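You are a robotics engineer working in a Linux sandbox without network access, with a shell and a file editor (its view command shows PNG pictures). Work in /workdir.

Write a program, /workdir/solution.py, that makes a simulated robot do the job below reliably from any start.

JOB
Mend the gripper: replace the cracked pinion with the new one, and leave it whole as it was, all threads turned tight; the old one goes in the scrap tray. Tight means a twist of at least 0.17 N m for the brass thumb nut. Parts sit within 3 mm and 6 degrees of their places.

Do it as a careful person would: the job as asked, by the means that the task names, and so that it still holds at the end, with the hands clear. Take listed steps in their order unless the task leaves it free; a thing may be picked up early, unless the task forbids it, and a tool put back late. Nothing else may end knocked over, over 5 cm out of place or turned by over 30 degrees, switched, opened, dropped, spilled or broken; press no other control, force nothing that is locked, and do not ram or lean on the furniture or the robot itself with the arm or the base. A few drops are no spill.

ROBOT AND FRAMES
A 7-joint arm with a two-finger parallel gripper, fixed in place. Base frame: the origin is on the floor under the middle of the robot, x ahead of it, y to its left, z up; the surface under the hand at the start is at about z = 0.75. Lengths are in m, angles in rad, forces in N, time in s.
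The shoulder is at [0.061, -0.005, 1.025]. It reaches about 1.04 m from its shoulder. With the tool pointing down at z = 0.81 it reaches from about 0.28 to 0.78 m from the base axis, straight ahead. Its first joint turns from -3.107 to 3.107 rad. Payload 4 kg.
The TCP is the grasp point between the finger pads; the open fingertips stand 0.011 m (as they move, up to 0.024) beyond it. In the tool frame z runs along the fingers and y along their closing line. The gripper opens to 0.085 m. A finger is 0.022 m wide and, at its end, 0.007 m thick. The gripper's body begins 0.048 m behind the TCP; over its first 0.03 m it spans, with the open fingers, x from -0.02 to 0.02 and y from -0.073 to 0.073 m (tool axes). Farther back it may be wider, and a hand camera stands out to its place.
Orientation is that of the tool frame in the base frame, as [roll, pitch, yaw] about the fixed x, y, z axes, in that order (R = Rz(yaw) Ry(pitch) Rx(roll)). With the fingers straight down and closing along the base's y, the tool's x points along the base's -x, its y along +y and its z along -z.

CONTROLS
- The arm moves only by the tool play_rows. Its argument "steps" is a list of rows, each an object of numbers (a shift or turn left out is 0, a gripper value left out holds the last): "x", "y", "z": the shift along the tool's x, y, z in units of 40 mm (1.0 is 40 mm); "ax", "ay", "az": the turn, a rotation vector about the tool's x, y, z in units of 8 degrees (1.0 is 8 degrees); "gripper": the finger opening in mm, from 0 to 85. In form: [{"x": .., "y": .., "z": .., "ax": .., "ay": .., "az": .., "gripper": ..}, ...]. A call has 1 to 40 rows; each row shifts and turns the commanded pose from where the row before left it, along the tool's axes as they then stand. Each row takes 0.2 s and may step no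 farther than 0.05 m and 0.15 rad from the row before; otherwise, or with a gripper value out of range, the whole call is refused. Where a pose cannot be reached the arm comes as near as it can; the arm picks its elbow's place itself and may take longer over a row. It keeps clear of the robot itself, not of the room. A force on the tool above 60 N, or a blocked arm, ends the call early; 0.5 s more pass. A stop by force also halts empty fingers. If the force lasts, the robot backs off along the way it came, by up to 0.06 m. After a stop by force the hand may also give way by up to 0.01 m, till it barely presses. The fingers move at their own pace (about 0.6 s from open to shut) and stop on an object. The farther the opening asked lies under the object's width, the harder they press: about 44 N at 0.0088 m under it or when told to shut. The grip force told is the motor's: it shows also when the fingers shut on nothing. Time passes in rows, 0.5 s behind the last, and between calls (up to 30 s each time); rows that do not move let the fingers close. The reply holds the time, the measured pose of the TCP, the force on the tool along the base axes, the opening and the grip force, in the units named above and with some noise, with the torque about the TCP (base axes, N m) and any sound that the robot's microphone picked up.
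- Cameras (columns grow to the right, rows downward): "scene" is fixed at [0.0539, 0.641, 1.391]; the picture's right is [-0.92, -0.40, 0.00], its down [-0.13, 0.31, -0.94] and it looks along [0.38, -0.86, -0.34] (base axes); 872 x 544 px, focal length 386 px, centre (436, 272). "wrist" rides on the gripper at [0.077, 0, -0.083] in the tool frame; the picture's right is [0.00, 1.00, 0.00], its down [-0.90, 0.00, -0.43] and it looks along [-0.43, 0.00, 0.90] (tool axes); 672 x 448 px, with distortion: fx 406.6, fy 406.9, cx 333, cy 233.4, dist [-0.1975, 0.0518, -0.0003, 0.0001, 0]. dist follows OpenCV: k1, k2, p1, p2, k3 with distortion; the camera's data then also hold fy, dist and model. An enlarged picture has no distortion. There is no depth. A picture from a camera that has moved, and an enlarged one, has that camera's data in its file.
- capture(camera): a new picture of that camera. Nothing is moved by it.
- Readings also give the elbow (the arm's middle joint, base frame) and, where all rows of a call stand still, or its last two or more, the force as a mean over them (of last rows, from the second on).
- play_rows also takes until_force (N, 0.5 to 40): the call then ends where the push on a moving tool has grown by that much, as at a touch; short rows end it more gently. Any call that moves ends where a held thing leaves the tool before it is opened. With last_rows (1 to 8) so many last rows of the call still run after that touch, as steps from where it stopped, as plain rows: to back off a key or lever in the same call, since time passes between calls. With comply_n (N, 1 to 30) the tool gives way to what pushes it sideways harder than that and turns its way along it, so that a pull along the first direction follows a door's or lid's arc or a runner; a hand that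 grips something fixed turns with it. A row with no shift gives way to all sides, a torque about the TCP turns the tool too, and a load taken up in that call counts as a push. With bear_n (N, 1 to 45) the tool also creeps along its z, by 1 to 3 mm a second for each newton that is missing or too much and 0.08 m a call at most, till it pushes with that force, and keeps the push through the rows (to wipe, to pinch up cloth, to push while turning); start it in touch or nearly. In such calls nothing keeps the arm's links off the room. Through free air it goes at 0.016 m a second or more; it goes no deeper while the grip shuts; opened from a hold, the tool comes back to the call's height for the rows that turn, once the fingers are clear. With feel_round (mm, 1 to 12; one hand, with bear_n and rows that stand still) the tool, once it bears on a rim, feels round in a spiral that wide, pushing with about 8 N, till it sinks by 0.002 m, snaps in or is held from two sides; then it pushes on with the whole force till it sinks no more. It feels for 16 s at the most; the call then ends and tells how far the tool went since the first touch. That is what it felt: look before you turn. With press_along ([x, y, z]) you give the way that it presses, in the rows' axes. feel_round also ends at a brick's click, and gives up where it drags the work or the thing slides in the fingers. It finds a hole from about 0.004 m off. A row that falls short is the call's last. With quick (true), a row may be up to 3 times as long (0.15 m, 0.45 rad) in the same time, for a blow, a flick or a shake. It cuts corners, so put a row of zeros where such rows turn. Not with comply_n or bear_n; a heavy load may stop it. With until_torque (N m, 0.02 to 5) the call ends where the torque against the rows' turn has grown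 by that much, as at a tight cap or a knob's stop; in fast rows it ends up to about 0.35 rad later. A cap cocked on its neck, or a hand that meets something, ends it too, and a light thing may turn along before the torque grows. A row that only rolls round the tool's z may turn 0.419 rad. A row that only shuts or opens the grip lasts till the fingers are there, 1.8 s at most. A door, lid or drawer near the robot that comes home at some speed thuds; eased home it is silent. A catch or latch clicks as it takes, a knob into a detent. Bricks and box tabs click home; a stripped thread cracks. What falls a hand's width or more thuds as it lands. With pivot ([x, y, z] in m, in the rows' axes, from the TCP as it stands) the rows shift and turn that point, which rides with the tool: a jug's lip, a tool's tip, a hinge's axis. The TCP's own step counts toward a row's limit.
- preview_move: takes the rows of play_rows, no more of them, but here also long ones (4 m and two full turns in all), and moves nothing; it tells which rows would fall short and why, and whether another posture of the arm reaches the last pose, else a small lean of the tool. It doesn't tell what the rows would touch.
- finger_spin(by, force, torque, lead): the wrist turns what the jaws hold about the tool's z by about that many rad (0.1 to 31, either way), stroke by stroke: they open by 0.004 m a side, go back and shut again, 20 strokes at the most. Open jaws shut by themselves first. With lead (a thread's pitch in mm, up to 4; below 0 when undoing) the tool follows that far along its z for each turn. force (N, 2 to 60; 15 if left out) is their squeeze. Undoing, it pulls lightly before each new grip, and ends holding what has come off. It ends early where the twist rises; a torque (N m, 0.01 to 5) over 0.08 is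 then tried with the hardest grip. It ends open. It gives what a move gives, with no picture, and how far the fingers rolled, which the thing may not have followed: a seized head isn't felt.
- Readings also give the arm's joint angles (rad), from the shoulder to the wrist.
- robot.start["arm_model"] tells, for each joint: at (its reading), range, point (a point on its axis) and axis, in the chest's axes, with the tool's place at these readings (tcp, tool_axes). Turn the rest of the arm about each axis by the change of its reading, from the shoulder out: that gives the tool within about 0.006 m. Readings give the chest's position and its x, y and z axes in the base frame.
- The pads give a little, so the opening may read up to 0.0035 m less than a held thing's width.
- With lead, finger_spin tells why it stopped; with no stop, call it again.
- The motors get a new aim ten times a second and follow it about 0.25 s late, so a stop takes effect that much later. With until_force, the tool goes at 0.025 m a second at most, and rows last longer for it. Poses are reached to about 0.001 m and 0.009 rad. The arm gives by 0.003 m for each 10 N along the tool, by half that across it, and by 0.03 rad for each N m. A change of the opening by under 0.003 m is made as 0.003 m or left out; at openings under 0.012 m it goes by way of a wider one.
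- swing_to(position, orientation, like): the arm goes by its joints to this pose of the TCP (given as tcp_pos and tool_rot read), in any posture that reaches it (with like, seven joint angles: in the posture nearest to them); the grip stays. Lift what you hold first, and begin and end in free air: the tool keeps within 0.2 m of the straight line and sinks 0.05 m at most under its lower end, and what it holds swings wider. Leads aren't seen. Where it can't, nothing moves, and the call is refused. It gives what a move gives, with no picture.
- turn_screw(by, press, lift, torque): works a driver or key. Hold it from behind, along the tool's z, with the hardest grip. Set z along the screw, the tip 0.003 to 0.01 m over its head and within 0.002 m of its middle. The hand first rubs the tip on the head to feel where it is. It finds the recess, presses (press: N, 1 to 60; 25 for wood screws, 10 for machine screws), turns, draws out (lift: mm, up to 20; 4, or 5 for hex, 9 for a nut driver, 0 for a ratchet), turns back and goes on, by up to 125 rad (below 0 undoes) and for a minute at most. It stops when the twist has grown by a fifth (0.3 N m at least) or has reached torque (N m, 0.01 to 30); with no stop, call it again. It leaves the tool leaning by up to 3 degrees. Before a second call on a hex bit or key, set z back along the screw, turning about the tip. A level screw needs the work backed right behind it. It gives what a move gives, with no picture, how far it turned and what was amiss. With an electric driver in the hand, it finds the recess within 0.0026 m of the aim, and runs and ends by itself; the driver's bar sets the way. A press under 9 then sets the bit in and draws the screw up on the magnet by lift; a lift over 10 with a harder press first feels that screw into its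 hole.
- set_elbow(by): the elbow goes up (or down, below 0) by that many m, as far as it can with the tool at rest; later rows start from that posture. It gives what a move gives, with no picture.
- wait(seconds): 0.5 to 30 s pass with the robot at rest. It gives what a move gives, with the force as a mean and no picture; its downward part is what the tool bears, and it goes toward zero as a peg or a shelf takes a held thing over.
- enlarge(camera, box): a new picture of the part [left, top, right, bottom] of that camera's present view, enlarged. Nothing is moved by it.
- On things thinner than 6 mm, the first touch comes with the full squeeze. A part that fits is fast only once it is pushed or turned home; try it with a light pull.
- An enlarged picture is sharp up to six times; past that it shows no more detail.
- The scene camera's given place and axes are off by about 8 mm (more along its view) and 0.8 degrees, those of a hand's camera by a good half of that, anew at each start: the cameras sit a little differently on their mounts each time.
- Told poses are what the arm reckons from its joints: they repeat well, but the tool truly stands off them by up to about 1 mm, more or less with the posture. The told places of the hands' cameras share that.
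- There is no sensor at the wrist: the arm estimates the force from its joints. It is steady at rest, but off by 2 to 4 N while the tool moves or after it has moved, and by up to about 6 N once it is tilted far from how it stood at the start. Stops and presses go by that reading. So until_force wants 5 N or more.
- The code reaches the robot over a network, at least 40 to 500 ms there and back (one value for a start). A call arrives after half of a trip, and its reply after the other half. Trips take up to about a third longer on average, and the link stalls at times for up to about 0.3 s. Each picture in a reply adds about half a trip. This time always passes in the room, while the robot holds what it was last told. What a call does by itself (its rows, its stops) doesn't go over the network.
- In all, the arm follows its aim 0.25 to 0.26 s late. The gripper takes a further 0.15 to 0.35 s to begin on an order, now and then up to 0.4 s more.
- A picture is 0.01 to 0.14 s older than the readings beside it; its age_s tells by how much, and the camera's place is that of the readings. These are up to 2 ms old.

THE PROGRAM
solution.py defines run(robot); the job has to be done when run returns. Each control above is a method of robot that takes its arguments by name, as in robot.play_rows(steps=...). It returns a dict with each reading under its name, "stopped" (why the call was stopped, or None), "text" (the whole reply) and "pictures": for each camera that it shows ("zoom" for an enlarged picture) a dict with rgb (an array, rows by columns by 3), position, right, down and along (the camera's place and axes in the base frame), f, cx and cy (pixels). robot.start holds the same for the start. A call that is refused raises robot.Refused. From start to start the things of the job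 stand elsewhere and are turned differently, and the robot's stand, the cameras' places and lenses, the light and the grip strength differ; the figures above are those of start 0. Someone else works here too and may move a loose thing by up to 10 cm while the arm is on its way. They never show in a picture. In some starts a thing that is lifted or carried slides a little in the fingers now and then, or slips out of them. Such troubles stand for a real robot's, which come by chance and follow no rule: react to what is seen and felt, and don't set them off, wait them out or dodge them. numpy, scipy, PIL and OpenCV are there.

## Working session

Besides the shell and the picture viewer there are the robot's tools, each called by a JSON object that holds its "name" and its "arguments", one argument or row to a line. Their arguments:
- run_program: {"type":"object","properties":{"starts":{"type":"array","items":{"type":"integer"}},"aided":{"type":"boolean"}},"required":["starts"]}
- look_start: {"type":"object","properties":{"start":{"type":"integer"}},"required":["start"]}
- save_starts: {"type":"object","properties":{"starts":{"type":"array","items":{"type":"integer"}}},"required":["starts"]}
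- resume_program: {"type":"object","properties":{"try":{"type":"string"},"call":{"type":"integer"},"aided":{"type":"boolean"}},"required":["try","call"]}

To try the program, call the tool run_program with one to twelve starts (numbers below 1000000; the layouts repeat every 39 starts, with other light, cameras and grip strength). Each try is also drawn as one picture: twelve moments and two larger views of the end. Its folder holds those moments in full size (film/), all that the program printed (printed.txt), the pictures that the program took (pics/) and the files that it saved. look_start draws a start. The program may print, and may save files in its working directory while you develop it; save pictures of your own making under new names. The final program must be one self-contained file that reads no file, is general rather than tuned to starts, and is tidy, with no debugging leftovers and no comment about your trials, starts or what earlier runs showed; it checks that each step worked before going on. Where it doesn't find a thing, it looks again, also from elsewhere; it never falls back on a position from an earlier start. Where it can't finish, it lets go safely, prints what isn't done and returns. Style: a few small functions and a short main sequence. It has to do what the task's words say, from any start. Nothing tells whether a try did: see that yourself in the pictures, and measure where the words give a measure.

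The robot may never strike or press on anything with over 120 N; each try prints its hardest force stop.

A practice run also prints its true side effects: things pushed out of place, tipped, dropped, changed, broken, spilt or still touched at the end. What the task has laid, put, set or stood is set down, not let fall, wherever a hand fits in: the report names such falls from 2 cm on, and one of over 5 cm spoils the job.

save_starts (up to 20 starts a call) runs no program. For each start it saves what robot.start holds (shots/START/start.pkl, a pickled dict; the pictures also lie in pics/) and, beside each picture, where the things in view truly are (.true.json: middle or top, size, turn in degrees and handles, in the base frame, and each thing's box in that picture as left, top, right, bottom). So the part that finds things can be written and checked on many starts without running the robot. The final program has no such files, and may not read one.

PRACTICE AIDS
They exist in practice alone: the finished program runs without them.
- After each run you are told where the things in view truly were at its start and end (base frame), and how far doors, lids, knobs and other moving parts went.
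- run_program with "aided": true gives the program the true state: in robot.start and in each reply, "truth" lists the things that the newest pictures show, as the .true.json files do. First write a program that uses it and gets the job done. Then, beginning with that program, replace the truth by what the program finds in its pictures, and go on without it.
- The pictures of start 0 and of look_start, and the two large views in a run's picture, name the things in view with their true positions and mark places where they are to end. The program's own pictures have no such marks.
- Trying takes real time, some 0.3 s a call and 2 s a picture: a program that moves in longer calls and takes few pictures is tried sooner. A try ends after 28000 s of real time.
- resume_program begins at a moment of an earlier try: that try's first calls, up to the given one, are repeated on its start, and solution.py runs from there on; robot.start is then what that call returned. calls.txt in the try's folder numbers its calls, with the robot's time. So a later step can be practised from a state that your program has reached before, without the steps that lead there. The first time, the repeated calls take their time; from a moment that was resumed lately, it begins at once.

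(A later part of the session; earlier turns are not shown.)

View /tmp/a.png

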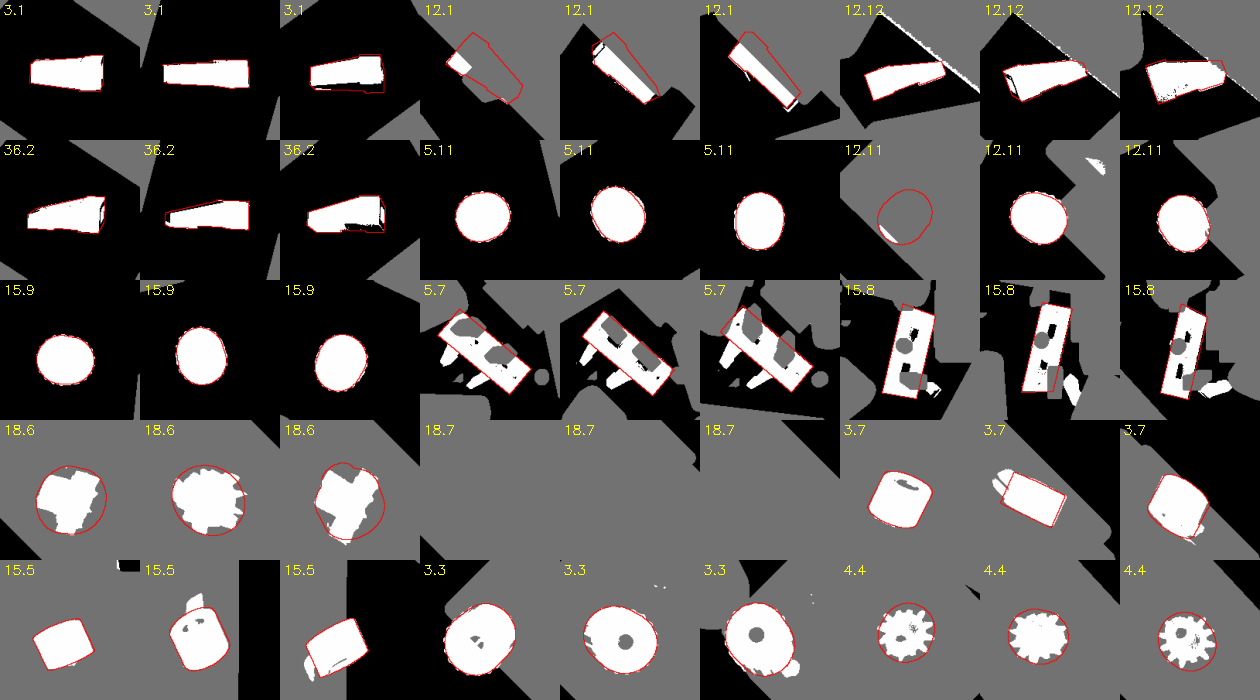

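```bash
cd /workdir && wc -l dev/*.py && cat dev/core.py
```

```text
   862 dev/core.py
   816 dev/core_016.py
   845 dev/core_017.py
    31 dev/drop.py
    19 dev/drop_truth.py
     9 dev/ed.py
    26 dev/t1.py
    25 dev/t2.py
    14 dev/t3.py
    31 dev/t4.py
     6 dev/t5.py
    12 dev/t6.py
    28 dev/t7.py
    62 dev/tail.py
    44 dev/util.py
   122 dev/vis.py
  2952 total
"""Mend the gripper on the bench: take it apart, swap the cracked pinion for the new one, rebuild it.

The gripper under repair is called the unit; the robot's own gripper is the hand. Lengths are in
metres, except in the drawings of the parts, which are in millimetres.
"""
from itertools import combinations, product

import cv2
import numpy as np
from scipy.optimize import least_squares, minimize
from scipy.spatial.transform import Rotation

MM = 0.001
UP = np.array([0., 0., 1.])
TABLE = 0.75

SHOULDER = np.array([0.06, 0., 1.025])
REACH = 0.72                # from the shoulder to the wrist
WRIST = 0.3095              # from the wrist to the TCP
TIPS = 0.0244               # from the TCP to the tips of the nearly shut fingers
CAMERA = np.array([0.0769, 0., -0.083])
CAMERA_TILT = 0.4442
CAMERA_AXES = Rotation.from_euler('zy', (np.pi / 2, -CAMERA_TILT)).as_matrix()


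class Mishap(Exception):
    """A step went wrong and may be tried again."""


class Stuck(Exception):
    """The job cannot go on."""


# Geometry

def way(angle):
    return np.stack([np.cos(angle), np.sin(angle), np.zeros_like(angle)], -1)


def about_z(angle):
    return Rotation.from_euler('z', angle).as_matrix()


def wrap(angle, period=2 * np.pi):
    return (angle + period / 2) % period - period / 2 if period else 0.


def level(point, z):
    return np.array([point[0], point[1], z])


def apart(a, b):
    return np.linalg.norm((a - b)[..., :2], axis=-1)


def bearing(point):
    return np.arctan2(point[1] - SHOULDER[1], point[0] - SHOULDER[0])


def lattice(centre, cells, step):
    ticks = np.arange(-cells, cells + 1) * step
    return centre + np.stack(np.meshgrid(ticks, ticks, 0), -1)[:, :, 0]


def within(points, centre, axes, half):
    """Which points lie in the box, or over the oblong, with this centre, axes and half size."""
    return (abs((points - centre) @ axes)[..., :len(half)] <= half).all(-1)


def depth(mask):
    """How many cells deep each cell lies inside the mask."""
    return cv2.distanceTransform(mask.astype(np.uint8), cv2.DIST_L2, 5)


def shadow(solids, grid, eye=1000 * UP, margin=0.):
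    """The cells of a lattice on the table that convex solids hide from the eye."""
    mask, step = np.zeros(grid.shape[:2], np.uint8), grid[0, 1, 0] - grid[0, 0, 0]
    for solid in solids:
        cast = eye + (solid - eye) * (eye[2] - TABLE) / np.maximum(eye[2] - solid[:, 2:], 0.01)
        cv2.fillConvexPoly(mask, cv2.convexHull(((cast - grid[0, 0])[:, :2] * 16 / step).astype(np.int32)), 1, shift=4)
    return depth(mask == 0) * step <= margin if margin else mask > 0


def facing(heading, tilt):
    """Axes of the tool pointing down; the camera looks towards the heading, and tilt raises it."""
    return Rotation.from_euler('yz', (np.pi + tilt, heading)).as_matrix()


def heading_of(axes):
    return np.arctan2(-axes[0, 1], axes[1, 1])


def in_reach(place, axes):
    return np.linalg.norm(place - WRIST * axes[:, 2] - SHOULDER) < REACH


def leaning(place, axes):
    """These tool axes, leant outwards as far as it takes to reach the place."""
    lean = Rotation.from_rotvec(0.01 * way(bearing(place) - np.pi / 2)).as_matrix()
    for _ in range(120):
        if in_reach(place, axes):
            break
        axes = lean @ axes
    return axes


# Drawings of the parts: level outlines, measured from the middle of the part's foot

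def ring(radius, z, x=0):
    return (radius * way(np.linspace(0, 2 * np.pi, 61)) + (x, 0, z)) * MM


def oblong(back, front, half, z):
    return np.array([(back, half, z), (front, half, z), (front, -half, z), (back, -half, z), (back, half, z)]) * MM


def teeth(z):
    flank = np.array([(11.2, -1.55, z), (14.2, -1.55, z), (17, -0.6, z)]) * MM
    tooth = np.vstack([flank, flank[::-1] * (1, -1, 1)])
    return np.vstack([tooth @ about_z(k * np.pi / 6).T for k in range(12)])


def prism(outline, height):
    return np.vstack([outline, outline + height * MM * UP])


def trace(outline):
    """Evenly spaced points of an outline, and its direction at each of them."""
    sides = np.diff(outline, axis=0)
    run = np.r_[0, np.cumsum(np.linalg.norm(sides, axis=1))]
    marks = np.arange(0.1 * MM, run[-1], 0.2 * MM)
    points = np.column_stack([np.interp(marks, run, column) for column in outline.T])
    return points, np.arctan2(sides[:, 1], sides[:, 0])[np.searchsorted(run, marks) - 1]


class Shape:
    """How a kind of part is built, how it looks and how it is gripped.

    solids are its convex pieces, the bulkiest first; face runs over a surface that has the named colour;
    the part looks the same after a turn by period; it is width wide at the height pinch.
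    """

    def __init__(self, solids, outlines, face, colour, period=0., width=0, pinch=0):
        edges, slopes = zip(*map(trace, outlines))
        face = trace(face)[0]
        self.points = np.vstack([*edges, face])
        self.weights = np.vstack([way(2 * slope) / len(slope) / len(slopes) for slope in slopes]
                                 + [np.tile(-0.4 * UP / len(face), (len(face), 1))])
        corners = np.vstack(solids)
        self.half, self.height, self.radius = abs(corners[:, :2]).max(0), corners[:, 2].max(), apart(corners, 0).max()
        self.size = np.hypot(self.radius, self.height / 2)
        self.warm, self.yellowish = colour != 'grey', colour in ('brass', 'brown')
        self.solids, self.period, self.width, self.pinch = solids, period, width * MM, pinch * MM


GEAR = [prism(ring(16, 0), 10), prism(ring(8.5, 10), 12)], [ring(8, 22), ring(4.3, 22), *[teeth(10)] * 4], ring(7, 22)
OLD_PINION = Shape(*GEAR, 'brown', np.pi / 6, width=17, pinch=17)
NEW_PINION = Shape(*GEAR, 'grey', np.pi / 6, width=17, pinch=17)
BUSH = Shape([prism(ring(9, 0), 12)], [ring(8.55, 12), ring(5.1, 12)], ring(6.8, 12), 'brass', width=18, pinch=6.5)
NUT = Shape([prism(ring(12.2, 4), 11.2), prism(ring(6.5, 0), 4)],
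            [ring(11.7, 15.2), ring(3.3, 15.2)], ring(7.5, 15.2), 'brass', width=24.4, pinch=8)
COVER = Shape([prism(oblong(-96, 96, 35, 0), 5), prism(ring(16.4, 5), 25)],
              [*[oblong(-96, 96, 35, 5)] * 4, oblong(22.5, 55.5, 7.7, 5), oblong(-55.5, -22.5, 7.7, 5), ring(15.3, 30)],
              ring(10, 30), 'grey', np.pi, width=32.8, pinch=14)
FINGER = Shape([prism(oblong(-13, 13, 13, 0), 19), np.vstack([oblong(-12, 12, 11.5, 19), oblong(2, 12, 9.2, 70)]),
                prism(oblong(12, 14.8, 8.9, 44), 26)],
               [oblong(2, 12, 9.2, 70), oblong(12, 14.8, 8.9, 44)[1:3], oblong(-13, 13, 13, 19)],
               oblong(13, 14, 7, 70), 'orange', 2 * np.pi, width=26, pinch=8)
POST = Shape([prism(oblong(-5.5, 5.5, 5.5, 0), 13)], [oblong(-4.35, 4.35, 4.35, 13)], ring(2, 13), 'grey', np.pi / 2)
RIM = oblong(-54, 54, 41.5, 26)
TRAY = Shape([prism(oblong(-54, 54, 41.5, 0), 4), *[prism(np.vstack([RIM[k:k + 2], RIM[k:k + 2] * (0.93, 0.9, 1)]), -26) for k in range(4)]],
             [RIM], oblong(-44, 44, 32, 26), 'red', np.pi)
FRAME = Shape([prism(oblong(-96, 96, 35, 28), 41), prism(oblong(-60, 60, 35, 0), 28), prism(oblong(-60, 60, 50, 0), 10),
               *[prism(ring(5, 69, x), 22) for x in (-80, -38, 0, 38, 80)]], [oblong(-96, 96, 35, 69)], ring(30, 69), 'grey')


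class Part:
    """A thing: its pose as last seen, its seat on the unit, and its spot on the table meanwhile."""

    def __init__(self, name, shape, seat, yaw=0.):
        self.name, self.shape, self.seat, self.seat_yaw = name, shape, seat, yaw
        self.spot = None
        self.stand(seat, yaw)

    def stand(self, place, yaw):
        self.place, self.yaw, self.axes = place, yaw, about_z(yaw)
        self.upright, self.lost = True, False

    def seated(self, slack=2.5 * MM):
        return self.upright and np.linalg.norm(self.place - self.seat) < slack


def solids_of(parts):
    return [part.place + solid @ part.axes.T for part in parts for solid in part.shape.solids]


def boxes_of(parts):
    return [(part.place + part.axes @ (solid.min(0) + solid.max(0)) / 2, part.axes, np.ptp(solid, axis=0) / 2)
            for part in parts for solid in part.shape.solids]


# Seeing

def is_warm(rgb):
    return rgb[..., 0] > 1.3 * rgb[..., 2] + 3


def is_yellowish(rgb):
    return is_warm(rgb) & (rgb[..., 1] > 1.15 * rgb[..., 2] + 3) & (rgb[..., 1] > 0.58 * rgb[..., 0])


def is_table(rgb):
    blueness = np.log((rgb[..., 2] + 2) / (rgb[..., 0] + 2))
    blue = (blueness > 0.2) & (rgb[..., 2] > 45)
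    return blue & (abs(blueness - np.median(blueness[blue])) < 0.17) if blue.any() else blue


class View:
    """A picture and its camera; mount is the shift and turn of the camera from its told pose."""

    def __init__(self, picture, mount):
        told = np.column_stack([picture[key] for key in ('right', 'down', 'along')])
        self.picture = picture
        self.eye = picture['position'] + told @ mount[:3]
        self.axes = told @ Rotation.from_rotvec(mount[3:]).as_matrix()

    def project(self, points):
        picture = self.picture
        seen = (points - self.eye) @ self.axes
        flat = np.clip(seen[..., :2] / np.maximum(seen[..., 2:], MM), -3, 3)
        square = (flat ** 2).sum(-1, keepdims=True)
        k1, k2 = picture.get('dist', (0, 0))[:2]
        flat = flat * (1 + k1 * square + k2 * square ** 2)
        return flat * (picture['f'], picture.get('fy', picture['f'])) + (picture['cx'], picture['cy'])

    def grain(self, point):
        """The size of a pixel at this point."""
        return np.linalg.norm(point - self.eye) / self.picture['f']

    def colours(self, grid, blur=0.8):
        """The colours seen at a grid of points; black outside the picture."""
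        rgb = cv2.GaussianBlur(self.picture['rgb'].astype(np.float32), (0, 0), blur)
        return cv2.remap(rgb, self.project(grid).astype(np.float32), None, cv2.INTER_LINEAR)

    def features(self, centre, cells, step, warm):
        """On a level lattice: the edge direction as a doubled angle, and where the colour is wrong."""
        plan = self.colours(lattice(centre, cells, step), max(0.7, 0.5 * step / self.grain(centre)))
        dx, dy = (cv2.Scharr(np.sqrt(plan + 10), -1, k, 1 - k) / 32 for k in (1, 0))
        xx, yy, xy = (dx * dx).mean(2), (dy * dy).mean(2), (dx * dy).mean(2)
        power = xx + yy + 0.05 * np.sqrt(xx + yy) + 1e-9
        wrong = (is_warm(plan) != warm) & (plan[..., 0] < 235)
        shown = cv2.erode(plan.max(2), np.ones((9, 9)))[..., None] > 0
        return cv2.GaussianBlur(shown * np.dstack([(yy - xx) / power, -2 * xy / power, wrong]).astype(np.float32), (0, 0), 1)

    def votes(self, shape, centre, yaws, cells, step):
        """How well the shape fits at each yaw and lattice point, 1 at best."""
        votes = np.zeros((len(yaws), 2 * cells + 1, 2 * cells + 1))
        rim = int(shape.radius / step) + 4
        for height in np.unique(shape.points[:, 2]):
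            features = self.features(centre + height * UP, cells + rim, step, shape.warm)
            layer = shape.points[:, 2] == height
            for vote, yaw in zip(votes, yaws):
                x, y, _ = np.rint(about_z(yaw) @ shape.points[layer].T / step).astype(int) + rim
                stencil = np.zeros((2 * rim + 1, 2 * rim + 1, 3), np.float32)
                np.add.at(stencil, (y, x), shape.weights[layer] @ about_z(2 * yaw).T)
                vote += cv2.matchTemplate(features, stencil, cv2.TM_CCORR)
        return votes

    def match(self, shape, place, yaw, span, swing=np.pi, allowed=None):
        """The place, yaw and score of the best fit within span and swing, found from coarse to fine."""
        finest = max(self.grain(place), shape.radius / 250, 0.15 * MM)
        step = max(finest, min(shape.radius / 16, span / 8, 3 * MM))
        while True:
            cells, notch = int(np.ceil(span / step)), 1.5 * step / shape.radius
            turns = np.ceil(min(swing, shape.period / 2) / notch)
            yaws, grid = yaw + np.arange(-turns, turns + 1) * notch, lattice(place, cells, step)
            votes = self.votes(shape, place, yaws, cells, step)
            if allowed:
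                votes[:, ~allowed(grid)] = -1
            turn, row, column = np.unravel_index(votes.argmax(), votes.shape)
            place, yaw = grid[row, column], yaws[turn]
            if step == finest:
                peak = np.maximum(votes[turn] - votes.max() + 0.08, 0) * (apart(grid, place) < 4 * step)
                return level(np.tensordot(peak, grid) / peak.sum(), place[2]), yaw, votes.max()
            span, swing, step = 4 * step, min(swing, 2 * notch), max(finest, step / 3)


def fit_pose(shape, middle, floor, plans):
    """The place, axes and score of the pose in which the shape best covers the evidence of several plans."""
    total = sum((evidence > 0).sum() for _, _, evidence in plans) + 1

    def pose(x):
        axes = Rotation.from_rotvec(x[3:]).as_matrix()
        return middle + x[:3] * shape.size - axes[:, 2] * shape.height / 2, axes

    def misfit(x):
        place, axes = pose(x)
        solids = [place + solid @ axes.T for solid in shape.solids]
        covered = sum(evidence[shadow(solids, grid, eye)].sum() for eye, grid, evidence in plans)
        return min(15 * abs(np.vstack(solids)[:, 2].min() - floor), 0.08) - covered / total

    guesses = [np.r_[0, 0, 0, turn] for turn in Rotation.create_group('O').as_rotvec()]
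    for keep, stride in (6, 0.5), (2, 0.2), (1, 0.1):
        fits = [minimize(misfit, x, method='Nelder-Mead', options={
            'initial_simplex': x + stride * np.eye(7, 6), 'maxfev': 200}) for x in guesses]
        guesses = [fit.x for fit in sorted(fits, key=lambda fit: fit.fun)[:keep]]
    return *pose(guesses[0]), -misfit(guesses[0])


# Moving

class Hand:
    """The robot's tool and its camera. Places are in the frame of the camera's pictures."""

    def __init__(self, robot):
        self.robot, self.reply = robot, robot.start
        self.mount = np.zeros(6)
        self.bias = np.zeros(3)     # the told TCP less the TCP that the pictures imply
        self.load = None
        self.hold, self.hold_yaw = np.zeros(3), 0.
        self.aim, self.axes, self.tilt = np.zeros(3), np.eye(3), 0.
        self.rebase()

    @property
    def place(self):
        return self.reply['tcp_pos'] - self.bias

    def rebase(self, share=1.):
        """Draw the pose that the next rows start from towards the measured one."""
        lag = Rotation.from_euler('xyz', self.reply['tool_rot']) * Rotation.from_matrix(self.axes.T)
        self.aim = self.aim + share * (self.reply['tcp_pos'] - self.aim)
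        self.axes = Rotation.from_rotvec(share ** 2 * lag.as_rotvec()).as_matrix() @ self.axes
        if share == 1:
            self.heading = heading_of(self.axes)
< truncated lines 353-539 >
...ppend((view, end, foot + NUT.height * UP))
                fit = least_squares(misfit, prior, x_scale=doubt).x
                hand.mount, self.centre, self.yaw = fit[:6], level(fit[6:8], TABLE), fit[8]
            return score > self.SURE

        self.look_down(self.centre)
        if not (sight(-1) and sight(1)):
            return False
        hand.grip(0.04)
        for end, turn in (-1, 1), (-1, 0), (1, 0), (1, 1):
            self.travel(self.at(0.08 * end, 0, 0.19), self.yaw + turn * np.pi)
            if sight(end) and in_reach(self.at(0.08 * end, 0, 0.12), facing(0, 0)):
                hand.move(self.at(0.08 * end, 0, 0.135), until_force=10)
                sight(end)
        return len(sightings) >= 5

    def lookouts(self):
        return [self.at(along, across, 0) for along, across in
                [(0, -0.04), (-0.25, -0.04), (-0.25, 0.2), (0, 0.2), (0.25, 0.2), (0.25, -0.04)]]

    def survey(self):
        """Find the unit, map the bare table round it, and find the new pinion and the tray."""
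        self.find_unit()
        self.grid = lattice(self.at(0, 0, 0), self.CELLS, self.CELL)
        self.hand.grip(0.085)
        self.bare = np.any([is_table(self.look_down(point).colours(self.grid)) for point in self.lookouts()], 0)
        self.fingers = [Part('finger', FINGER, self.at(-0.038, 0, 0.076), self.yaw),
                        Part('finger', FINGER, self.at(0.038, 0, 0.076), self.yaw + np.pi)]
        self.nuts = [Part('thumb nut', NUT, self.at(along, 0, 0.074)) for along in (0.08, -0.08)]
        self.cover = Part('cover', COVER, self.at(0, 0, 0.069), self.yaw)
        self.bush = Part('bush', BUSH, self.at(0, 0, 0.081))
        self.old = Part('cracked pinion', OLD_PINION, self.at(0, 0, 0.059), self.yaw)
        self.new = Part('new pinion', NEW_PINION, self.old.seat, self.yaw)
        self.tray = Part('scrap tray', TRAY, self.old.seat)
        self.parts = [*self.fingers, *self.nuts, self.cover, self.bush, self.old, self.new, self.tray]
        self.search(self.tray)
        self.search(self.new)

    def others(self, *parts):
        return [part for part in self.parts if part not in parts]

    def cell(self, points):
        index = np.rint((points - self.grid[0, 0])[..., :2] / self.CELL).astype(int).clip(0, 2 * self.CELLS)
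        return index[..., 1], index[..., 0]

    def evidence(self, view, part, grid):
        """What a fresh picture shows on a lattice on the table: a stray thing (1), none (-1), or it cannot tell."""
        rgb, others = view.colours(grid), self.others(part)
        known = shadow(solids_of(others), grid, view.eye, 4 * MM)
        clear = self.bare[self.cell(grid)] & ~known & ~shadow(self.hand.solids(), grid, view.eye, 0.02) & (depth(rgb.any(2)) > 2)
        yellow = shadow(solids_of(other for other in others if other.shape.yellowish), grid, view.eye, 2 * MM)
        return np.where(clear, np.where(is_table(rgb), -1, 1),
                        np.where(is_yellowish(rgb) & known & ~yellow & part.shape.yellowish, 1, -0.1))

    def sight(self, part, span=5 * MM, swing=np.pi):
        """Look closely where the part should be; if it is there, note its pose."""
        shape = part.shape
        view = self.hand.look(part.place + 0.7 * shape.height * UP, max(shape.radius, 0.5 * shape.height) + span + 3 * MM)
        place, yaw, score = view.match(shape, part.place, part.yaw, span, swing)
        if score > self.SURE:
            part.place, part.yaw = place, yaw
        return score > self.SURE

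    def search(self, part):
        """Look for a part from above: where it was last seen, then all round the unit."""
        def allowed(points):
            taken = [apart(points, other.place) < 0.012 for other in self.parts
                     if other is not part and other.shape is part.shape]
            return (inland[self.cell(points)] < part.shape.radius + 0.02) & ~np.any(taken, 0)

        self.hand.grip(0.085)
        yaw = part.yaw
        for point in [part.place] + self.lookouts():
            view = self.look_down(point)
            self.bare |= is_table(view.colours(self.grid))
            inland = self.depth(~self.bare)
            part.place, part.yaw, score = view.match(part.shape, level(point, TABLE), yaw, 0.2, allowed=allowed)
            if score > 0.6 * self.SURE and self.sight(part):
                return
        raise Stuck(f'the {part.name} was not found')


# Handling

def open_for(shape):
    return shape.width + 15 * MM


def grasp_pose(bench, part):
    """The most upright pose (place, heading, tilt) in which the hand can grip the part where it is."""
    shape, obstacles = part.shape, bench.obstacles(but=[part])
    if shape.period < np.pi:
        headings = bench.yaw + np.array(sorted(np.radians(np.arange(-180, 180, 15)), key=abs))
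    else:
        headings = bench.yaw + wrap(part.yaw + np.pi - bench.yaw, shape.period) + np.array([0, np.pi])
    top = part.place + shape.height * UP
    for tilt, heading in product((0, 0.12, -0.12, 0.25, -0.25, 0.4, -0.4, 0.55, -0.55, 0.7, 0.85), headings):
        pinch = part.place + (shape.tips + 5 * MM + 0.01 * abs(tilt)) * UP
        place = pinch - (TIPS - 5 * MM) * facing(heading, tilt)[:, 2]
        sight_line = np.linspace(top, place + facing(heading, tilt) @ (CAMERA - 0.04 * UP), 40)
        if part.seated(0.01) or (not any(within(sight_line, *box).any() for box in obstacles[0])
                                 and bench.fits(obstacles, place, heading, tilt, open_for(shape))):
            return place, heading, tilt
    raise Stuck(f'the hand cannot get at the {part.name}')


def close_in(hand, place, heading, back):
    """Go along the fingers to a place, from this far back."""
    hand.settle(place - back * hand.axes[:, 2], heading)
    if hand.move(place, pace=5 * MM, until_force=10) and np.linalg.norm(hand.place - place) > 3 * MM:
        hand.move(place - back * hand.axes[:, 2])
        raise Mishap('the hand met something on its way')
    hand.settle(place)


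def reach_for(bench, part):
    """Bring the open fingers round a part, looking for it anew if it is not where it was."""
    hand, back = bench.hand, part.shape.height + 0.015
    for _ in range(5):
        place, heading, tilt = grasp_pose(bench, part)
        expected, yaw = part.place, part.yaw
        hand.grip(open_for(part.shape))
        bench.travel(place - back * facing(heading, tilt)[:, 2], heading, tilt)
        if not bench.sight(part):
            bench.search(part)
            continue
        turn = wrap(part.yaw - yaw, part.shape.period) * (part.shape.period >= np.pi)
        if abs(turn) < 0.1:
            return close_in(hand, place + part.place - expected, heading + turn, back - 8 * MM)
    raise Stuck(f'the {part.name} is never where it was seen')


def note_hold(hand, part):
    """Note how the part sits in the hand: centred between the pads, and where it was seen along them."""
    hand.load, hand.hold = part, (part.place - hand.place) @ hand.axes * (1, 0, 1)
    hand.hold_yaw = part.yaw - hand.heading


def carrying_pose(bench, place, yaw):
    """The hand's place and heading that bring its load to this place and yaw."""
    hand, period = bench.hand, bench.hand.load.shape.period
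    heading = bench.yaw + wrap(yaw - hand.hold_yaw - bench.yaw, period if period < np.pi else 2 * np.pi)
    if hand.load.shape is NUT and place[2] > TABLE:
        heading = bench.yaw + np.pi
    return place - facing(heading, hand.tilt) @ hand.hold, heading


def unscrew(hand):
    """Turn the nut up its stud till a light pull lifts it."""
    hand.twirl(12, -1)
    for _ in range(6):
        hand.twirl(1, -1)
        hand.grip(0)
        if not hand.move(hand.aim - hand.bias + 6 * MM * UP, pace=2 * MM, until_force=10):
            return
    raise Stuck('the thumb nut does not come off')


def pick(bench, part):
    """Grip a part and lift it free of the unit."""
    hand = bench.hand
    reach_for(bench, part)
    hand.grip(0)
    if abs(hand.reply['opening'] - part.shape.width) > 4 * MM:
        hand.grip(open_for(part.shape))
        raise Mishap(f'the {part.name} was not gripped')
    note_hold(hand, part)
    peek(bench)
    if part.shape is NUT and part.seated(0.01):
        unscrew(hand)
    above = hand.aim - hand.bias
    if part.seated(0.01):
        hand.move(above + max(TABLE + 0.098 - part.seat[2], 0.015) * UP, pace=4 * MM)
    elif within(part.place, bench.centre, bench.yaw, COVER.half + part.shape.half[1] + 6 * MM):
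        offset = (part.place - bench.centre) @ about_z(bench.yaw)
        away = about_z(bench.yaw) @ np.r_[np.sign(offset[:2]) * (abs(offset[:2]) > COVER.half), 0]
        hand.move(above + 3 * MM * UP)
        hand.move(above + 3 * MM * UP + 0.015 * away, pace=4 * MM, until_force=8)


def peek(bench):
    hand, shape = bench.hand, bench.hand.load.shape
    view = hand.look(hand.place + hand.axes @ hand.hold + 0.7 * shape.height * UP, max(shape.radius, 0.5 * shape.height) + 0.01)
    return view.match(shape, hand.place + hand.seen_axes @ hand.hold, heading_of(hand.seen_axes) + hand.hold_yaw, 4 * MM, 0.15)


def let_go(bench, place, yaw):
    """Open the hand, draw it back and see whether the part stands at this place."""
    hand, part = bench.hand, bench.hand.load
    hand.load, part.place, part.yaw = None, place, yaw
    hand.grip(open_for(part.shape))
    hand.move(hand.place - (part.shape.height + 0.015) * hand.axes[:, 2], pace=0.01)
    return bench.sight(part)


def set_down(bench, goal, heading):
    """Lower the load to a touch, with the hand at the goal, and let go of it."""
    hand = bench.hand
    bench.travel(goal + 0.03 * UP, heading, hand.tilt)
    peek(bench)
    if not hand.move(goal + 6 * MM * UP, pace=5 * MM, until_force=8):
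        hand.lower(goal, 7)
    return let_go(bench, goal + facing(heading, hand.tilt) @ hand.hold, heading + hand.hold_yaw)


def park(bench):
    part = bench.hand.load
    if not set_down(bench, *carrying_pose(bench, part.spot, part.seat_yaw)):
        bench.search(part)


def insert(bench, part, rest):
    """Lower the held part to where it rests on the unit, trying a little to each side if it catches."""
    hand = bench.hand
    rise = (TABLE + 0.096 - rest[2]) * UP
    goal, heading = carrying_pose(bench, rest, part.seat_yaw)
    bench.travel(goal + rise + 0.012 * UP, heading)
    peek(bench)
    for k in range(9):
        nudge, twist = 0.8 * MM * ((k + 3) // 4) * way(2.2 * k), 0.05 * ((k + 1) // 2) * (-1) ** k
        goal, heading = carrying_pose(bench, rest + nudge, part.seat_yaw + twist * (part is bench.new))
        hand.settle(goal + rise, heading)
        if hand.lower(goal, 8) < (1.2 if part.shape is NUT else 3) * MM:
            return goal
        hand.move(goal + rise, pace=5 * MM)
    raise Mishap(f'the {part.name} does not go on')


def screw_on(hand, goal):
    """Run the nut down till it binds, then twist it as hard as the fingers hold."""
    nut, hand.load, heading = hand.load, None, hand.heading
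    hand.twirl(11, 1)
    if not any(hand.spin(12, 0.2) for _ in range(5)):
        raise Stuck('the thumb nut does not get tight')
    hand.spin(1.5, 0.4)
    hand.move(goal - 6 * MM * UP, heading)
    hand.load = nut


def snap_on(hand, goal):
    for force in 25, 38:
        hand.move(goal - 0.6 * force * MM * UP, pace=2 * MM, until_force=force)
        snapped = 'heard' in hand.reply['text']
        hand.move(goal, until_force=40)
        if snapped:
            return
    if hand.place[2] > goal[2] + MM:
        raise Mishap('the finger did not snap on')


def find_post(bench, finger):
    """The racks slide, so a finger's post is looked for afresh."""
    post = Part('post', POST, finger.seat, bench.yaw)
    for turn in np.pi, 0, np.pi / 2:
        bench.travel(level(finger.seat, TABLE + 0.188), finger.seat_yaw + turn)
        if bench.sight(post, 5 * MM, 0):
            finger.seat = bench.at((post.place - bench.centre) @ way(bench.yaw), 0, finger.seat[2] - TABLE)
            return
    raise Mishap('the post for the finger was not seen')


# The steps of the job

def take_off(bench, part):
    bench.reserve(part)
    pick(bench, part)
    park(bench)


def scrap(bench, part):
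    """Set the part down in the tray, as near its middle as the hand can get."""
    hand, tray = bench.hand, bench.tray
    bench.reserve(part)
    bench.search(tray)
    obstacles = bench.obstacles(but=[part, tray])
    spots = lattice(tray.place + 4 * MM * UP, 8, 4 * MM).reshape(-1, 3)
    spots = spots[within(spots, tray.place, tray.yaw, TRAY.half - 0.03)
                  & ~within(spots, bench.centre, bench.yaw, COVER.half + 0.024)]
    grasp = (part.shape.tips + TIPS) * UP
    poses = product(spots[np.argsort(apart(spots, tray.place))] + grasp, bench.yaw + np.arange(12) * np.pi / 6)
    pose = next((pose for pose in poses if bench.fits(obstacles, *pose, 0, 0.04)), (tray.place + grasp, bench.yaw))
    pick(bench, part)
    if part.seated():
        bench.new.seat_yaw = part.yaw
    bench.travel(pose[0] + 0.09 * UP, pose[1], hand.tilt)
    if is_warm(hand.look().colours(pose[0] - grasp + ring(19, 0)[None])).mean() < 0.8:
        raise Mishap('the tray has been moved')
    if not set_down(bench, *pose):
        raise Mishap(f'the {part.name} is not in the tray')


def put_on(bench, part):
    hand = bench.hand
    if part.spot is None:
        bench.reserve(part)
    if part.shape is FINGER:
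        find_post(bench, part)
    pick(bench, part)
    if hand.tilt:
        park(bench)
        pick(bench, part)
    goal = insert(bench, part, part.seat + (6 * MM * UP if part.shape is NUT else 0))
    if part.shape is NUT:
        screw_on(hand, goal)
    if part.shape is FINGER:
        snap_on(hand, goal)
    if not (let_go(bench, part.seat, part.seat_yaw) and part.seated()):
        raise Mishap(f'the {part.name} does not sit right')


def rescue(bench, part):
    raise Stuck('no rescue')


def persist(step, bench, part):
    """Do a step; after a mishap, put down what is held or stand up what fell, and begin the step again."""
    for _ in range(8):
        try:
            if bench.hand.load:
                park(bench)
            if part.fallen:
                rescue(bench, part)
            return step(bench, part)
        except Mishap as mishap:
            print(f'Trying again: {mishap}.')
    raise Stuck(f'it went wrong too often with the {part.name}')


def run(robot):
    bench = Bench(Hand(robot))
    try:
        bench.survey()
        stack = [*bench.fingers, *bench.nuts, bench.cover, bench.bush]
        for part in stack:
            persist(take_off, bench, part)
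        persist(scrap, bench, bench.old)
        for part in [bench.new, *reversed(stack)]:
            persist(put_on, bench, part)
        print('The gripper is mended.')
    except (Stuck, Mishap, robot.Refused) as trouble:
        print(f'The gripper is not mended: {trouble}.')
    bench.hand.move(level(bench.hand.place, TABLE + 0.3), until_force=20)
```

```bash
cd /workdir && sed -n 325,560p dev/core.py
```

```text
    def place(self):
        return self.reply['tcp_pos'] - self.bias

    def rebase(self, share=1.):
        """Draw the pose that the next rows start from towards the measured one."""
        lag = Rotation.from_euler('xyz', self.reply['tool_rot']) * Rotation.from_matrix(self.axes.T)
        self.aim = self.aim + share * (self.reply['tcp_pos'] - self.aim)
        self.axes = Rotation.from_rotvec(share ** 2 * lag.as_rotvec()).as_matrix() @ self.axes
        if share == 1:
            self.heading = heading_of(self.axes)

    def rows_to(self, goal, heading, tilt, pace):
        """Rows along the straight line to a pose, rolling the way that the last joint allows."""
        start, swing = self.aim, wrap(bearing(goal) - bearing(self.aim))
        joint = self.reply['joint angles'][6]
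        roll = wrap(joint + heading - self.heading - swing) - joint + swing
        count = int(max(np.linalg.norm(goal - start) / pace, np.hypot(roll, tilt - self.tilt) / 0.11)) + 1
        for share in np.linspace(0, 1, count + 1):
            aim = start + share * (goal - start)
            axes = leaning(aim, facing(self.heading + share * roll, self.tilt + share * (tilt - self.tilt)))
            turn = Rotation.from_matrix(self.axes.T @ axes).as_rotvec(degrees=True) / 8
            yield dict(zip(('x', 'y', 'z', 'ax', 'ay', 'az'), np.r_[(aim - self.aim) @ self.axes / 0.04, turn].tolist()))
            self.aim, self.axes = aim, axes
        self.heading, self.tilt = heading, tilt

    def move(self, goal, heading=None, tilt=None, pace=0.025, **limit):
        """Go straight to a pose; returns whether the force limit was met on the way."""
        heading, tilt = self.heading if heading is None else heading, self.tilt if tilt is None else tilt
        rows = list(self.rows_to(goal + self.bias, heading, tilt, pace))
        for first in range(0, len(rows), 40):
            self.reply = self.robot.play_rows(steps=rows[first:first + 40], **limit)
            halted = bool(self.reply['stopped']) or 'out of reach' in self.reply['text']
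            if halted:
                self.aim[2] = self.reply['tcp_pos'][2]
                break
        slipped = self.load and (self.reply['opening'] < self.load.shape.width - 6 * MM or 'thud' in self.reply['text'])
        astray = not limit and (halted or np.linalg.norm(self.place - goal) > 0.01)
        self.rebase(1 if astray or slipped else 0.5 if abs(self.reply['contact_force'][2]) < 5 else 0)
        if slipped:
            part, self.load = self.load, None
            part.place, part.fallen = level(self.place, TABLE), True
            raise Mishap(f'the {part.name} slipped out of the hand')
        if astray:
            raise Mishap('the arm was held up')
        return halted

    def settle(self, goal, heading=None):
        """Go to a place and make up for what the arm falls short of it."""
        for _ in range(4):
            self.move(goal, heading, pace=0.01)
            if apart(self.place, goal) < 0.45 * MM and abs(self.place[2] - goal[2]) < 0.8 * MM:
                break

    def lower(self, goal, force):
        """Go down slowly to a touch; returns how far above the goal it came."""
        self.move(goal - 8 * MM * UP, pace=2.5 * MM, until_force=force)
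        return self.place[2] - goal[2]

    def grip(self, opening):
        self.reply = self.robot.play_rows(steps=[{'gripper': float(opening / MM)}])

    def twirl(self, strokes, sense):
        """Turn a nut down (sense 1) or up (-1) by half turns, following its thread; ends open."""
        rows = [{'gripper': 0}, *[{'az': sense * 180 / 64}] * 8,
                {'gripper': 33}, {'z': sense * 0.5 / 40}, *[{'az': -sense * 180 / 64}] * 8]
        for _ in range(strokes):
            self.reply = self.robot.play_rows(steps=rows)
            self.aim = self.aim - sense * 0.5 * MM * UP
            if self.reply['stopped']:
                self.rebase()
                raise Mishap('the hand was held up at the thumb nut')

    def spin(self, by, torque):
        """Turn the nut between the fingers down; returns whether it has taken this twist."""
        self.reply = self.robot.finger_spin(by=by, force=30, torque=torque, lead=1)
        self.rebase()
        return 'twist' in (self.reply['stopped'] or '')

    def raise_elbow(self):
        """The elbow sinks to one side as the hand moves about."""
        if abs(self.reply['joint angles'][2]) > 0.65:
            self.reply = self.robot.set_elbow(by=0.3)

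    def look(self, point=None, radius=0.):
        """A picture from the hand's camera, enlarged round the point where one is given."""
        whole = self.robot.start['pictures']['wrist']
        rows, columns = whole['rgb'].shape[:2]
        right, down, along = (self.axes @ CAMERA_AXES).T
        guess = View(dict(whole, position=self.place + self.axes @ CAMERA, right=right, down=down, along=along), self.mount)
        half = rows if point is None else max(radius / guess.grain(point), rows / 12)
        if half < 0.45 * rows:
            half = half * np.array([columns / rows, 1])
            middle = np.clip(guess.project(point), half, (columns, rows) - half)
            box = np.r_[middle - half, middle + half].round().tolist()
            picture = self.robot.enlarge(camera='wrist', box=box)['pictures']['zoom']
        else:
            picture = self.robot.capture(camera='wrist')['pictures']['wrist']
        told = View(picture, np.zeros(6))
        self.seen_axes = told.axes @ CAMERA_AXES.T
        self.bias = self.reply['tcp_pos'] - (told.eye - self.seen_axes @ CAMERA)
        return View(picture, self.mount)


def hand_outline(opening):
    """Points on the fingers, their links, the hand's body and its camera (tool axes)."""
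    side = opening / 2
    depths = -0.11, -0.07, -0.05, -0.022, -0.008, 0.012, TIPS
    across = 0.045, 0.045, 0.02, 0.02, 0.014, 0.012, 0.011
    outer = 0.045, 0.073, 0.073, side + 0.032, side + 0.016, side + 0.014, side + 0.007
    inner = 0, 0, 0, side, side, side, side
    points = [(x * np.interp(z, depths, across), hand * y, z) for z in np.arange(TIPS, -0.11, -5 * MM)
              for x, hand in product((-1, -0.5, 0, 0.5, 1), (-1, 1))
              for y in np.linspace(np.interp(z, depths, inner), np.interp(z, depths, outer), 4)]
    return np.vstack([points, lattice(0, 4, 1 / 4).reshape(-1, 3) * (0.03, 0.04, 0) + CAMERA + 0.018 * UP])


# The bench

class Bench:
    """What is known of the unit, the table round it and the loose things, and the looks that tell it."""

    CELL, CELLS = 2 * MM, 300
    NUT_TOP = TABLE + 0.0892
    SURE = 0.25

    def __init__(self, hand):
        self.hand = hand
        self.parts, self.fingers = [], []

    def at(self, along, across, z):
        """A point along the unit, across it towards the robot, and over the table."""
        return level(self.centre, TABLE + z) + about_z(self.yaw) @ (along, across, 0)

    def travel(self, goal, heading, tilt=0.):
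        """Go up, across and down to a pose, clear of the unit."""
        hand = self.hand
        low = self.fingers and all(finger.place[2] < TABLE + 0.01 for finger in self.fingers) and hand.load not in self.fingers
        cruise = TABLE + (0.145 if low else 0.188)
        if hand.place[2] < cruise - 3 * MM:
            hand.move(level(hand.aim - hand.bias, cruise))
        hand.move(level(goal, max(cruise, goal[2])), heading, tilt)
        hand.raise_elbow()
        if goal[2] < cruise:
            hand.move(goal)

    def look_from(self, point, heading, tilt, distance):
        self.travel(point - facing(heading, tilt) @ (CAMERA + distance * CAMERA_AXES[:, 2]), heading, tilt)

    def look_down(self, point, distance=0.4):
        """A picture from above; near the robot it is taken aslant, which keeps the arm unfolded."""
        tilt = np.interp(apart(point, SHOULDER), (0.3, 0.6), (0, CAMERA_TILT))
        self.look_from(level(point, TABLE), bearing(point) + np.pi, tilt, distance)
        return self.hand.look()

    def find_unit(self):
        """Look down on the table, from its middle outwards, for two thumb nuts the right distance apart."""
        hand = self.hand
        grid = lattice(level(SHOULDER, TABLE), 80, 0.01)
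        table = grid[is_table(View(hand.robot.start['pictures']['scene'], np.zeros(6)).colours(grid))]
        middle = bearing(table.mean(0) if len(table) else hand.place)
        first = bearing(hand.place)
        hand.reply = hand.robot.swing_to(
            position=level(SHOULDER + 0.45 * way(first), TABLE + 0.42).tolist(), like=[first, 0.3, 0, 1.3, 0, 1.1, 0],
            orientation=Rotation.from_matrix(facing(first + np.pi, CAMERA_TILT)).as_euler('xyz').tolist())
        hand.tilt = CAMERA_TILT
        hand.rebase()
        for distance, aside in product((0.55, 0.4), (0, 0.3, -0.3, 0.6, -0.6, 0.9, -0.9)):
            view = self.look_down(SHOULDER + distance * way(middle + aside), 0.46)
            grid = lattice(level(view.eye, self.NUT_TOP), 200, 2 * MM)
            count, blobs = cv2.connectedComponents(is_yellowish(view.colours(grid)).astype(np.uint8))
            spots = [grid[blobs == k].mean(0) for k in range(1, count) if 50 < (blobs == k).sum() < 250]
            for a, b in combinations(spots, 2):
                if abs(apart(a, b) - 0.16) < 0.012:
                    self.centre, self.yaw = (a + b) / 2, np.arctan2(b[1] - a[1], b[0] - a[0])
                    self.yaw += np.pi * (wrap(self.yaw - bearing(self.centre)) < 0)
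                    if self.calibrate():
                        return
        raise Stuck('the gripper to be mended was not found')

    def calibrate(self):
        """Sight both nuts from several poses; fit the unit's pose and the camera's mount to that."""
        hand, sightings = self.hand, []
        prior = np.r_[np.zeros(6), self.centre[:2], self.yaw]
        doubt = np.r_[[0.005] * 3, [0.008] * 3, 0.02, 0.02, 0.1]

        def misfit(x):
            misses = [(View(view.picture, x[:6]).project(np.r_[x[6:8], self.NUT_TOP] + 0.08 * end * way(x[8]))
                       - view.project(top)) / view.picture['f'] / 0.0005 for view, end, top in sightings]
            return np.concatenate(misses + [(x - prior) / doubt])

        def sight(end):
            foot = self.at(0.08 * end, 0, self.NUT_TOP - TABLE - NUT.height)
            span = 0.015 if len(sightings) < 3 else 0.008
            view = hand.look(foot + NUT.height * UP, NUT.radius + span)
            foot, _, score = view.match(NUT, foot, 0, span)
            if score > self.SURE:
                sightings.append((view, end, foot + NUT.height * UP))
                fit = least_squares(misfit, prior, x_scale=doubt).x
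                hand.mount, self.centre, self.yaw = fit[:6], level(fit[6:8], TABLE), fit[8]
            return score > self.SURE

        self.look_down(self.centre)
        if not (sight(-1) and sight(1)):
            return False
        hand.grip(0.04)
        for end, turn in (-1, 1), (-1, 0), (1, 0), (1, 1):
            self.travel(self.at(0.08 * end, 0, 0.19), self.yaw + turn * np.pi)
            if sight(end) and in_reach(self.at(0.08 * end, 0, 0.12), facing(0, 0)):
                hand.move(self.at(0.08 * end, 0, 0.135), until_force=10)
                sight(end)
        return len(sightings) >= 5

    def lookouts(self):
        return [self.at(along, across, 0) for along, across in
                [(0, -0.04), (-0.25, -0.04), (-0.25, 0.2), (0, 0.2), (0.25, 0.2), (0.25, -0.04)]]

    def survey(self):
        """Find the unit, map the bare table round it, and find the new pinion and the tray."""
        self.find_unit()
        self.grid = lattice(self.at(0, 0, 0), self.CELLS, self.CELL)
        self.hand.grip(0.085)
        self.bare = np.any([is_table(self.look_down(point).colours(self.grid)) for point in self.lookouts()], 0)
        self.fingers = [Part('finger', FINGER, self.at(-0.038, 0, 0.076), self.yaw),
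                        Part('finger', FINGER, self.at(0.038, 0, 0.076), self.yaw + np.pi)]
        self.nuts = [Part('thumb nut', NUT, self.at(along, 0, 0.074)) for along in (0.08, -0.08)]
        self.cover = Part('cover', COVER, self.at(0, 0, 0.069), self.yaw)
        self.bush = Part('bush', BUSH, self.at(0, 0, 0.081))
        self.old = Part('cracked pinion', OLD_PINION, self.at(0, 0, 0.059), self.yaw)
        self.new = Part('new pinion', NEW_PINION, self.old.seat, self.yaw)
        self.tray = Part('scrap tray', TRAY, self.old.seat)
        self.parts = [*self.fingers, *self.nuts, self.cover, self.bush, self.old, self.new, self.tray]
        self.search(self.tray)
        self.search(self.new)

    def others(self, *parts):
        return [part for part in self.parts if part not in parts]
```

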